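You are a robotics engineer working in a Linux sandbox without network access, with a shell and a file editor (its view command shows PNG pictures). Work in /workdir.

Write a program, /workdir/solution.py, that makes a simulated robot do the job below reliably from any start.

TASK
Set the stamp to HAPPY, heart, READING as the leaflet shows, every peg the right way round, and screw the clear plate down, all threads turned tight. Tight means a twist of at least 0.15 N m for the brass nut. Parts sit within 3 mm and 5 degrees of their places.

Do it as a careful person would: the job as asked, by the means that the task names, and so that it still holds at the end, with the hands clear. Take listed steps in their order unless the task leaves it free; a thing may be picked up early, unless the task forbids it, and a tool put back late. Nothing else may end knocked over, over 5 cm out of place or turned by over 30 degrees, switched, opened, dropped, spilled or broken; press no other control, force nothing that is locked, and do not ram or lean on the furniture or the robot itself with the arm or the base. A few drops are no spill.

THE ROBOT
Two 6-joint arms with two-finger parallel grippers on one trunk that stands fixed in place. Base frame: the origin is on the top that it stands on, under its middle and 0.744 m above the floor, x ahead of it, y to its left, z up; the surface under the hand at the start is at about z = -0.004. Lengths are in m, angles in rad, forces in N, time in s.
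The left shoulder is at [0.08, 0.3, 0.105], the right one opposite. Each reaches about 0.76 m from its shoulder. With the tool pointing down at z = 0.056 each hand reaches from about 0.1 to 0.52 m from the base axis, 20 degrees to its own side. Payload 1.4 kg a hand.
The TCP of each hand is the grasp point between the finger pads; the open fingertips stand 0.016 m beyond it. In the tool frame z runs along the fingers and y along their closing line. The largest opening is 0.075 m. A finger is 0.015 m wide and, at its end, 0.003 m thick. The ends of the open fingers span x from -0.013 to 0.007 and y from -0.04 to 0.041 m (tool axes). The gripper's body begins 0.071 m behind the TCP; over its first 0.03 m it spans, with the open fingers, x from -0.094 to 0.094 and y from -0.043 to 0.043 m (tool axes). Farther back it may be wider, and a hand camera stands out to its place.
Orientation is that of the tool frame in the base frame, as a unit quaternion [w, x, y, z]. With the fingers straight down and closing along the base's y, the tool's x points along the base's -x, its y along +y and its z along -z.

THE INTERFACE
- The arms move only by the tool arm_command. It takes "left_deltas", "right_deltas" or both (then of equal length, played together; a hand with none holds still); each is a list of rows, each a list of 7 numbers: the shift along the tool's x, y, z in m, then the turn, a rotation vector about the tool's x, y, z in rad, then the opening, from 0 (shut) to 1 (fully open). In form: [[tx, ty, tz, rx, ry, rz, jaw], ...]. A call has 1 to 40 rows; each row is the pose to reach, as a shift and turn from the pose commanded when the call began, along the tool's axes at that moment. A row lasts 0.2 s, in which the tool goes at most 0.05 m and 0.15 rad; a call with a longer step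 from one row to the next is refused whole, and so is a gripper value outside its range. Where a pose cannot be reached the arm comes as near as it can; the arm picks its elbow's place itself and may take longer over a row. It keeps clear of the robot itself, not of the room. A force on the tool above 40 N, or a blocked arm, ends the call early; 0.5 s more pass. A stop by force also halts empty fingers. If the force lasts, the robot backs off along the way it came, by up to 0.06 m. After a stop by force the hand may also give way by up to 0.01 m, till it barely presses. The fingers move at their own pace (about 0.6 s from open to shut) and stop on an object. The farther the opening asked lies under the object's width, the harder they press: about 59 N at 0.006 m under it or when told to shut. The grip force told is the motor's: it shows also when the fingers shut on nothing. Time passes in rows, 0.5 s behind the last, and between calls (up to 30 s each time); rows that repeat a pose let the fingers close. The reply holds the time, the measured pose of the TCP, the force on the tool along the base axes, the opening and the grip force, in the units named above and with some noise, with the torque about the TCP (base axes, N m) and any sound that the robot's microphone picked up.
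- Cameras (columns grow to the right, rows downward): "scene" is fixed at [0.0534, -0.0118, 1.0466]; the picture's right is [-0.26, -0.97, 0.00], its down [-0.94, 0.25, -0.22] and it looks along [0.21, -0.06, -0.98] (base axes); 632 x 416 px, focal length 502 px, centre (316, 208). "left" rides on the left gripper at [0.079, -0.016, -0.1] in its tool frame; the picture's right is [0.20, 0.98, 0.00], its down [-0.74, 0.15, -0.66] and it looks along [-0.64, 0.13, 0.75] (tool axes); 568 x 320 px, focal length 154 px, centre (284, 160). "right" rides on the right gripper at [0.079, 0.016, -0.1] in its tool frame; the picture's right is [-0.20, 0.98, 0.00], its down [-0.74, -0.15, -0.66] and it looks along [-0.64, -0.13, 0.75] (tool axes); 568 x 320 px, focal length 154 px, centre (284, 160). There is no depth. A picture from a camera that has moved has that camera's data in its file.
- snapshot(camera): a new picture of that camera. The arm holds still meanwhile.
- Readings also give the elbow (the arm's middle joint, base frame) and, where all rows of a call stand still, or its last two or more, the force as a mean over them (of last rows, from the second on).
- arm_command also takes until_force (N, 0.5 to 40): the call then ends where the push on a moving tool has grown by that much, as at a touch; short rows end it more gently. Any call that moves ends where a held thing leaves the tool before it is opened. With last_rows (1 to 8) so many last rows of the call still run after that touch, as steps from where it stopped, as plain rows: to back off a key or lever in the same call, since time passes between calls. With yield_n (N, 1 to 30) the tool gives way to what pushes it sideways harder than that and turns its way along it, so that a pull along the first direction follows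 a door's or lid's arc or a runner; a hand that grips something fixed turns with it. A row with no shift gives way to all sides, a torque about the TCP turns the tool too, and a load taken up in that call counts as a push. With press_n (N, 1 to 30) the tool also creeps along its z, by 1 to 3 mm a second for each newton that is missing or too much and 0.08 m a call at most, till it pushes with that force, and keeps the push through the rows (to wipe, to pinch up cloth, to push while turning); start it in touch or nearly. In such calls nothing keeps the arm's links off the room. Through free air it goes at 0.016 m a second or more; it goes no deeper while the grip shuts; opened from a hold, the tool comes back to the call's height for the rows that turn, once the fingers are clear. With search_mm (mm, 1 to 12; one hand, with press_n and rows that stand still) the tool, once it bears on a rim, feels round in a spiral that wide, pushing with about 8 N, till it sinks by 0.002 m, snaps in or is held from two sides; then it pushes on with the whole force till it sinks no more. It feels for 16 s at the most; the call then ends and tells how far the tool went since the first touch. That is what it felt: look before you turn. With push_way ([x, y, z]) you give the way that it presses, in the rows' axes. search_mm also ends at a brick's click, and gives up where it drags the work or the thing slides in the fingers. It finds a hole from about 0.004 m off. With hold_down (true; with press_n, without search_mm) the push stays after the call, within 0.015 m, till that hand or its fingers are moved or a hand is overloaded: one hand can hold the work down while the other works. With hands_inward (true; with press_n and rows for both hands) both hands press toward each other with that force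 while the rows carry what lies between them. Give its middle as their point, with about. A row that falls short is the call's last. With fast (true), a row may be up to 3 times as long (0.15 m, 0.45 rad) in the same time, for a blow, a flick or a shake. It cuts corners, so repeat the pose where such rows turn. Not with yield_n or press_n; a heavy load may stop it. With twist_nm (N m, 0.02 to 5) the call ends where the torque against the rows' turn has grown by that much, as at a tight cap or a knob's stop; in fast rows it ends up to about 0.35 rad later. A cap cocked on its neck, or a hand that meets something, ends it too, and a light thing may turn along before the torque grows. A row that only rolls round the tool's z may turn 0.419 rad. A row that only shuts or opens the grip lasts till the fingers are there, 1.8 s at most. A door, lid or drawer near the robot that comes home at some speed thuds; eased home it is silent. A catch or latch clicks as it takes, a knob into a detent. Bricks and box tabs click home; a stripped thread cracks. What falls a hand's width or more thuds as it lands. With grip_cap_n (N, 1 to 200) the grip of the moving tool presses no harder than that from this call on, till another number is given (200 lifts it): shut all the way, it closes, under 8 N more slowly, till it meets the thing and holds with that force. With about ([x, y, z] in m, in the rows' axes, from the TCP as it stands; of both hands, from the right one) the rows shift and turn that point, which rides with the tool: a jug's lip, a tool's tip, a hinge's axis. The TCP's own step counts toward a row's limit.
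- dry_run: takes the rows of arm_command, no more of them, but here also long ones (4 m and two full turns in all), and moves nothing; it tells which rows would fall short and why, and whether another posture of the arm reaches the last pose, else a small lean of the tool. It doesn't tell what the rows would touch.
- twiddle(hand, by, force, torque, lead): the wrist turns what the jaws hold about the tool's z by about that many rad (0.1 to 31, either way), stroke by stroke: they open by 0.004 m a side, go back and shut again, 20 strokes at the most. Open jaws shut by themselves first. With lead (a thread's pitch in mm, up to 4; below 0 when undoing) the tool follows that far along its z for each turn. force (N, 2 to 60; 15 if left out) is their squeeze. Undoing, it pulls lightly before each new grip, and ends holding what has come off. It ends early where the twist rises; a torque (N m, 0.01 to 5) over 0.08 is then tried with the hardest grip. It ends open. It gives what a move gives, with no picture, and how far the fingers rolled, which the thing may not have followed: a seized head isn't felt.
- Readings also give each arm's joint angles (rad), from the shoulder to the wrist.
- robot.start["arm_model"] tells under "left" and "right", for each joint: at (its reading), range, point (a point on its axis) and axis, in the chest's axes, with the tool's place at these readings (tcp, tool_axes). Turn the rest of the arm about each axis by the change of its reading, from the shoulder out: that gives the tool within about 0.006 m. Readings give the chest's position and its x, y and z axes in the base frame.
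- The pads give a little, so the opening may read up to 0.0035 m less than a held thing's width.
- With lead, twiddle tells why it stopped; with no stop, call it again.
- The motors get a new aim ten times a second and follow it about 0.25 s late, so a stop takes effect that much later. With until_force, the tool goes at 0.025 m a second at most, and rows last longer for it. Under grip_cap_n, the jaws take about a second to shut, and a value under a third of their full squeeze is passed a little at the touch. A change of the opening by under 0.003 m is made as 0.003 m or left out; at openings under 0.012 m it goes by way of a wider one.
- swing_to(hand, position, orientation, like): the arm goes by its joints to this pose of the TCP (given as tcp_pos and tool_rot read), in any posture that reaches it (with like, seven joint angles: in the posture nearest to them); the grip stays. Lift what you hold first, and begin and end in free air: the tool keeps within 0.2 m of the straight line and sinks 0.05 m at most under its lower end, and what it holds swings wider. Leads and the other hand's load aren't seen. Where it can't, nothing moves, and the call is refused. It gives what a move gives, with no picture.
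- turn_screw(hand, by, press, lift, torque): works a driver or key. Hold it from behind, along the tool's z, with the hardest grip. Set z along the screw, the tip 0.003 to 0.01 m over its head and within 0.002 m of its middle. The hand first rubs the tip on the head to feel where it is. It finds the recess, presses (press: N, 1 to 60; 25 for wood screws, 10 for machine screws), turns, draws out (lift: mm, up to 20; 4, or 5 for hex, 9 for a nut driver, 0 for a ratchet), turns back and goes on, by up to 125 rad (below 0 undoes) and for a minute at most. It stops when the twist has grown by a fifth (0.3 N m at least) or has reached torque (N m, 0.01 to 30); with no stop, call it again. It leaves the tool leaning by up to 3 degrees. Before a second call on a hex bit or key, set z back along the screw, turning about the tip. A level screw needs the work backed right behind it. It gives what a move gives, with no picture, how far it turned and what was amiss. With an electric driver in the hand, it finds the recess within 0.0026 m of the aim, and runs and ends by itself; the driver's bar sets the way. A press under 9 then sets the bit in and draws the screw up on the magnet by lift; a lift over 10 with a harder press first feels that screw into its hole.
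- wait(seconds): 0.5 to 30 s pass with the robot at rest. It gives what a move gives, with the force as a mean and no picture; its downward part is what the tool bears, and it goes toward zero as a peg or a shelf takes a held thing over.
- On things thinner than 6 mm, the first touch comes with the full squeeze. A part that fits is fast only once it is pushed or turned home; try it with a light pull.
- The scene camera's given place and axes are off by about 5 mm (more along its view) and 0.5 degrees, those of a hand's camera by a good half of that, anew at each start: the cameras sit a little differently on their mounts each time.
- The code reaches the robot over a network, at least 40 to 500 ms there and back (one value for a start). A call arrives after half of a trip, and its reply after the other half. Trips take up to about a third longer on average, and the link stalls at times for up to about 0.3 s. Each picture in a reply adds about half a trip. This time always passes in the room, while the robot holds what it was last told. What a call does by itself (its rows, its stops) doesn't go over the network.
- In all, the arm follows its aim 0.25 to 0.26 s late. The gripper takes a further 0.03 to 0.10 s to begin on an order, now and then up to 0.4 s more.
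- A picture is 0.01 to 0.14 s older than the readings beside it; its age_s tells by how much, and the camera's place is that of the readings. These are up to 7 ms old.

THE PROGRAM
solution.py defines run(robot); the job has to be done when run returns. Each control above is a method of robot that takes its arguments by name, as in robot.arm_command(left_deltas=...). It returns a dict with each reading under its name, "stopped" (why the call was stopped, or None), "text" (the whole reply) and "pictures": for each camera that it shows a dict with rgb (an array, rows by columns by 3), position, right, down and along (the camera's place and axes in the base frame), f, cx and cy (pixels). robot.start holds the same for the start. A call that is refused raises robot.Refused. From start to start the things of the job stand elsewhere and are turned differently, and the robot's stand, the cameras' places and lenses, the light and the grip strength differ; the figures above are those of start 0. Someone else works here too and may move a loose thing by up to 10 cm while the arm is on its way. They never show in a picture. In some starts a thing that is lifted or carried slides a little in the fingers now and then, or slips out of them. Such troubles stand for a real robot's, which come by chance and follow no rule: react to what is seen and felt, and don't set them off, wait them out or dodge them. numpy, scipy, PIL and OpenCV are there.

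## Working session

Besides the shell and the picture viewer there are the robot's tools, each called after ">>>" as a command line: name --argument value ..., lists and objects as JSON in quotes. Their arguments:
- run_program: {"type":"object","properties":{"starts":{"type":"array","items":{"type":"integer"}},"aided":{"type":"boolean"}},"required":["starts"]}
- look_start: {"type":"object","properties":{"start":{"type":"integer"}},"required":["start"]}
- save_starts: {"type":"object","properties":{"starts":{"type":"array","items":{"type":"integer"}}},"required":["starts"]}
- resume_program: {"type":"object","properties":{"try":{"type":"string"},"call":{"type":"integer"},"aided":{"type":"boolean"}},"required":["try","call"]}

Start 0 reads:
clock: 0.0
left_tcp_pos: [0.3987, 0.2941, 0.1234]
left_tool_rot: [-0.002, -0.002, 1.0, -0.005]
left_force: [0.6, -1.0, -1.0]
left_ft_torque: [-0.02, -0.02, 0.0]
left_grip_width: 0.0749
left_grasp_force: 0.2
left_joint angles: [0.01, 0.44, 0.0, 1.293, 1.412, 1.56, 0.012]
left_elbow: [0.192, 0.2988, 0.3439]
right_tcp_pos: [0.3954, -0.2948, 0.1236]
right_tool_rot: [-0.016, 0.001, 1.0, 0.006]
right_force: [0.2, -0.2, -0.2]
right_ft_torque: [0.01, -0.01, 0.01]
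right_grip_width: 0.0749
right_grasp_force: 0.1
right_joint angles: [0.009, 0.454, 0.0, 1.278, 1.442, 1.559, 0.01]
right_elbow: [0.1962, -0.2991, 0.342]
chest position: [-0.0001, 0.0001, 0.1051]
chest axes: [[1.0, 0.0, 0.0], [0.0, 1.0, 0.0], [0.0, 0.0, 1.0]]
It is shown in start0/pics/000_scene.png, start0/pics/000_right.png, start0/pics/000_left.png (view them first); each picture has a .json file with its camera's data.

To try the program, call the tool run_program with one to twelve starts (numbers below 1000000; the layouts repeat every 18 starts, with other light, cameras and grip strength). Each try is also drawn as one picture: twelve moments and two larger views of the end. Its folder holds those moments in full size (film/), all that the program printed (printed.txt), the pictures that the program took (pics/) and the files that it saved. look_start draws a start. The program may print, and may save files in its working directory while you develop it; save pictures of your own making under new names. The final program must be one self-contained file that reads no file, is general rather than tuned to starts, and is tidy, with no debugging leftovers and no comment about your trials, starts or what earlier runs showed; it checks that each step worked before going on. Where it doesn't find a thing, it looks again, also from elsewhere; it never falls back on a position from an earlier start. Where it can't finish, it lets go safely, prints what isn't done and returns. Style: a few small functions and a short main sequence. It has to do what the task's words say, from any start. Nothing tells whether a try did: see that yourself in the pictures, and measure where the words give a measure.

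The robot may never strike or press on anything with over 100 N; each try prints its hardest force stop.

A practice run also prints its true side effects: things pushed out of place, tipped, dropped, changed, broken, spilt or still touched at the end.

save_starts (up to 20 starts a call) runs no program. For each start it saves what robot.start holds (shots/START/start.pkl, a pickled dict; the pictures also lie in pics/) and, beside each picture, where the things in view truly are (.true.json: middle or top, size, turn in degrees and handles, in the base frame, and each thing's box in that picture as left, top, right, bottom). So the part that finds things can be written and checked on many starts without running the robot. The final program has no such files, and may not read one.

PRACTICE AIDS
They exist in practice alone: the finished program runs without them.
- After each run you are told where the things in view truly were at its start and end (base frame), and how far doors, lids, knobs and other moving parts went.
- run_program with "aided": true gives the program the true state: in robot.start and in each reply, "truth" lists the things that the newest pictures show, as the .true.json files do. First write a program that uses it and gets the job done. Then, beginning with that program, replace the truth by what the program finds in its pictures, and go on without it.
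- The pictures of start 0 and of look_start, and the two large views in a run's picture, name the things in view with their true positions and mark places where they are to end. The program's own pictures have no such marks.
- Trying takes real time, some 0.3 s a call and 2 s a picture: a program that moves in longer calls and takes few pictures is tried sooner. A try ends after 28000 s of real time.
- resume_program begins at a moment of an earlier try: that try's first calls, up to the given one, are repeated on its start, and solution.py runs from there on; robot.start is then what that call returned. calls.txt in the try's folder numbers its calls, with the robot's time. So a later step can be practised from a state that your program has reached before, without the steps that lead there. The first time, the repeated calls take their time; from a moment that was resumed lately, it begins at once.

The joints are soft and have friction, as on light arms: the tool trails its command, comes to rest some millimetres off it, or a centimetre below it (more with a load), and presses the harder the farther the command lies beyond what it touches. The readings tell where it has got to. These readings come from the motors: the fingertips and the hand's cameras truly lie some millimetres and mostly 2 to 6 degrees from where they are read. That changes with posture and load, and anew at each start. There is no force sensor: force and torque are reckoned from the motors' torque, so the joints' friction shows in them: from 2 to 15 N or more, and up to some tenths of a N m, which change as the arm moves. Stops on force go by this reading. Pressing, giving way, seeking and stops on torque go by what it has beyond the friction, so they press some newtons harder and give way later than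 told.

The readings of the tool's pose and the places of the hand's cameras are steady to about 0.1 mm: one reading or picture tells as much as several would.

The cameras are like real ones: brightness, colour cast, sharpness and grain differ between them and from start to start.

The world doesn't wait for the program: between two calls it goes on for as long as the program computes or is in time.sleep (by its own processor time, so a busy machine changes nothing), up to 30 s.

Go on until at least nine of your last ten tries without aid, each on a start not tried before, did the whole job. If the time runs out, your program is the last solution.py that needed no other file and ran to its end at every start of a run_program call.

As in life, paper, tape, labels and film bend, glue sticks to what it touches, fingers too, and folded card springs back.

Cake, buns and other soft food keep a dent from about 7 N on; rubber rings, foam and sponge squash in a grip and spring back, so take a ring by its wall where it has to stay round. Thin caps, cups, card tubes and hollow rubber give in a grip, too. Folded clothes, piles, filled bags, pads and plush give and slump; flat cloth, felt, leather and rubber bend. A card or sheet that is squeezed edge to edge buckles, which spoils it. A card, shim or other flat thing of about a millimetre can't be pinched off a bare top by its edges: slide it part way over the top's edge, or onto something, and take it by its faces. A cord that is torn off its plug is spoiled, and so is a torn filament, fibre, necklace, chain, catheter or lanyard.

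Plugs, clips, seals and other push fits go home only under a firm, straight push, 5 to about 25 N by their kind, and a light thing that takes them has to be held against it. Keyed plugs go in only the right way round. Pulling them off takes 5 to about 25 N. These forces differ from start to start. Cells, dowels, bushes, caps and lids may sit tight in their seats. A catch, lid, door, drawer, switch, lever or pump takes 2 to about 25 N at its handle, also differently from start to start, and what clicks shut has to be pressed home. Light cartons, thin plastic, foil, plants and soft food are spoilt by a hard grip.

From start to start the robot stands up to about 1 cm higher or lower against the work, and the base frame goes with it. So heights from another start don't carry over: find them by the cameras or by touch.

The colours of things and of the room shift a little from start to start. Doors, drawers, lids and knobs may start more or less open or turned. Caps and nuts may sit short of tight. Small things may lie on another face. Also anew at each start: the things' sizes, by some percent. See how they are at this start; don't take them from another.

```bash
cd /workdir; ls -laR . | head -50; cat start0/pics/*.json
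```

```text
.:
total 16
drwxr-xr-x  4 agent agent 4096 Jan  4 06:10 .
drwxr-xr-x 22 root  root  4096 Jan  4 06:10 ..
drwxr-xr-x  2 agent agent 4096 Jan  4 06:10 pics
drwxr-xr-x  3 agent agent 4096 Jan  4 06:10 start0

./pics:
total 8
drwxr-xr-x 2 agent agent 4096 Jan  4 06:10 .
drwxr-xr-x 4 agent agent 4096 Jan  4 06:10 ..

./start0:
total 12
drwxr-xr-x 3 agent agent 4096 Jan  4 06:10 .
drwxr-xr-x 4 agent agent 4096 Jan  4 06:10 ..
drwxr-xr-x 2 agent agent 4096 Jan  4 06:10 pics

./start0/pics:
total 916
drwxr-xr-x 2 agent agent   4096 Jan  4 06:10 .
drwxr-xr-x 3 agent agent   4096 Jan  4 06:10 ..
-rw-r--r-- 1 agent agent    197 Jan  1  1970 000_left.json
-rw-r--r-- 1 agent agent 256824 Jan  1  1970 000_left.png
-rw-r--r-- 1 agent agent    197 Jan  1  1970 000_right.json
-rw-r--r-- 1 agent agent 241975 Jan  1  1970 000_right.png
-rw-r--r-- 1 agent agent    199 Jan  1  1970 000_scene.json
-rw-r--r-- 1 agent agent 412592 Jan  1  1970 000_scene.png
{"position": [0.3209, 0.2788, 0.2237], "right": [-0.2061, 0.9785, -0.01], "down": [0.7415, 0.1629, 0.6509], "along": [0.6385, 0.1268, -0.7591], "f": 153.6, "cx": 284.0, "cy": 160.0, "age_s": 0.115}{"position": [0.321, -0.2798, 0.2268], "right": [0.2049, 0.9787, 0.0049], "down": [0.7594, -0.1621, 0.63], "along": [0.6175, -0.1254, -0.7765], "f": 153.6, "cx": 284.0, "cy": 160.0, "age_s": 0.114}{"position": [0.0534, -0.0118, 1.0466], "right": [-0.2569, -0.9664, 0.0], "down": [-0.9424, 0.2505, -0.2218], "along": [0.2144, -0.057, -0.9751], "f": 501.9, "cx": 316.0, "cy": 208.0, "age_s": 0.112}
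```

View /workdir/start0/pics/000_scene.png

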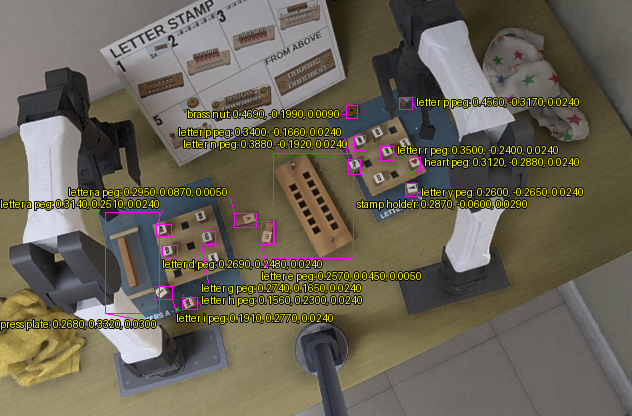

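View /workdir/start0/pics/000_right.png

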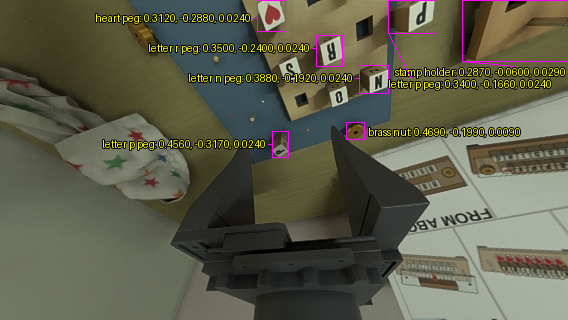

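View /workdir/start0/pics/000_left.png

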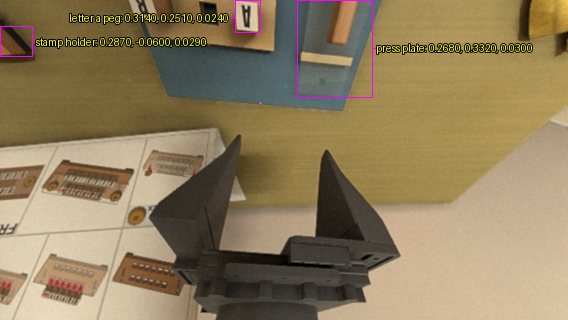

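>>> save_starts --starts '[0,1,2,3,4,5,6,7,8,9,10,11,12,13,14,15,16,17]'

```text
shots/0: start.pkl, pics/000_scene.true.json, pics/000_right.true.json, pics/000_left.true.json
shots/1: start.pkl, pics/000_scene.true.json, pics/000_right.true.json, pics/000_left.true.json
shots/2: start.pkl, pics/000_scene.true.json, pics/000_right.true.json, pics/000_left.true.json
shots/3: start.pkl, pics/000_scene.true.json, pics/000_right.true.json, pics/000_left.true.json
shots/4: start.pkl, pics/000_scene.true.json, pics/000_right.true.json, pics/000_left.true.json
shots/5: start.pkl, pics/000_scene.true.json, pics/000_right.true.json, pics/000_left.true.json
shots/6: start.pkl, pics/000_scene.true.json, pics/000_right.true.json, pics/000_left.true.json
shots/7: start.pkl, pics/000_scene.true.json, pics/000_right.true.json, pics/000_left.true.json
shots/8: start.pkl, pics/000_scene.true.json, pics/000_right.true.json, pics/000_left.true.json
shots/9: start.pkl, pics/000_scene.true.json, pics/000_right.true.json, pics/000_left.true.json
shots/10: start.pkl, pics/000_scene.true.json, pics/000_right.true.json, pics/000_left.true.json
shots/11: start.pkl, pics/000_scene.true.json, pics/000_right.true.json, pics/000_left.true.json
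shots/12: start.pkl, pics/000_scene.true.json, pics/000_right.true.json, pics/000_left.true.json
shots/13: start.pkl, pics/000_scene.true.json, pics/000_right.true.json, pics/000_left.true.json
shots/14: start.pkl, pics/000_scene.true.json, pics/000_right.true.json, pics/000_left.true.json
shots/15: start.pkl, pics/000_scene.true.json, pics/000_right.true.json, pics/000_left.true.json
shots/16: start.pkl, pics/000_scene.true.json, pics/000_right.true.json, pics/000_left.true.json
shots/17: start.pkl, pics/000_scene.true.json, pics/000_right.true.json, pics/000_left.true.json
```

```bash
cd /workdir; nproc; free -g; python3 -V; python3 -c "import cv2, scipy, numpy, PIL; print(cv2.__version__, scipy.__version__, numpy.__version__, PIL.__version__)"; pip list 2>/dev/null
```

```text
2
               total        used        free      shared  buff/cache   available
Mem:               3           0           3           0           0           3
Swap:              0           0           0
Python 3.13.15
4.12.0 1.16.1 2.3.5 12.3.0
```

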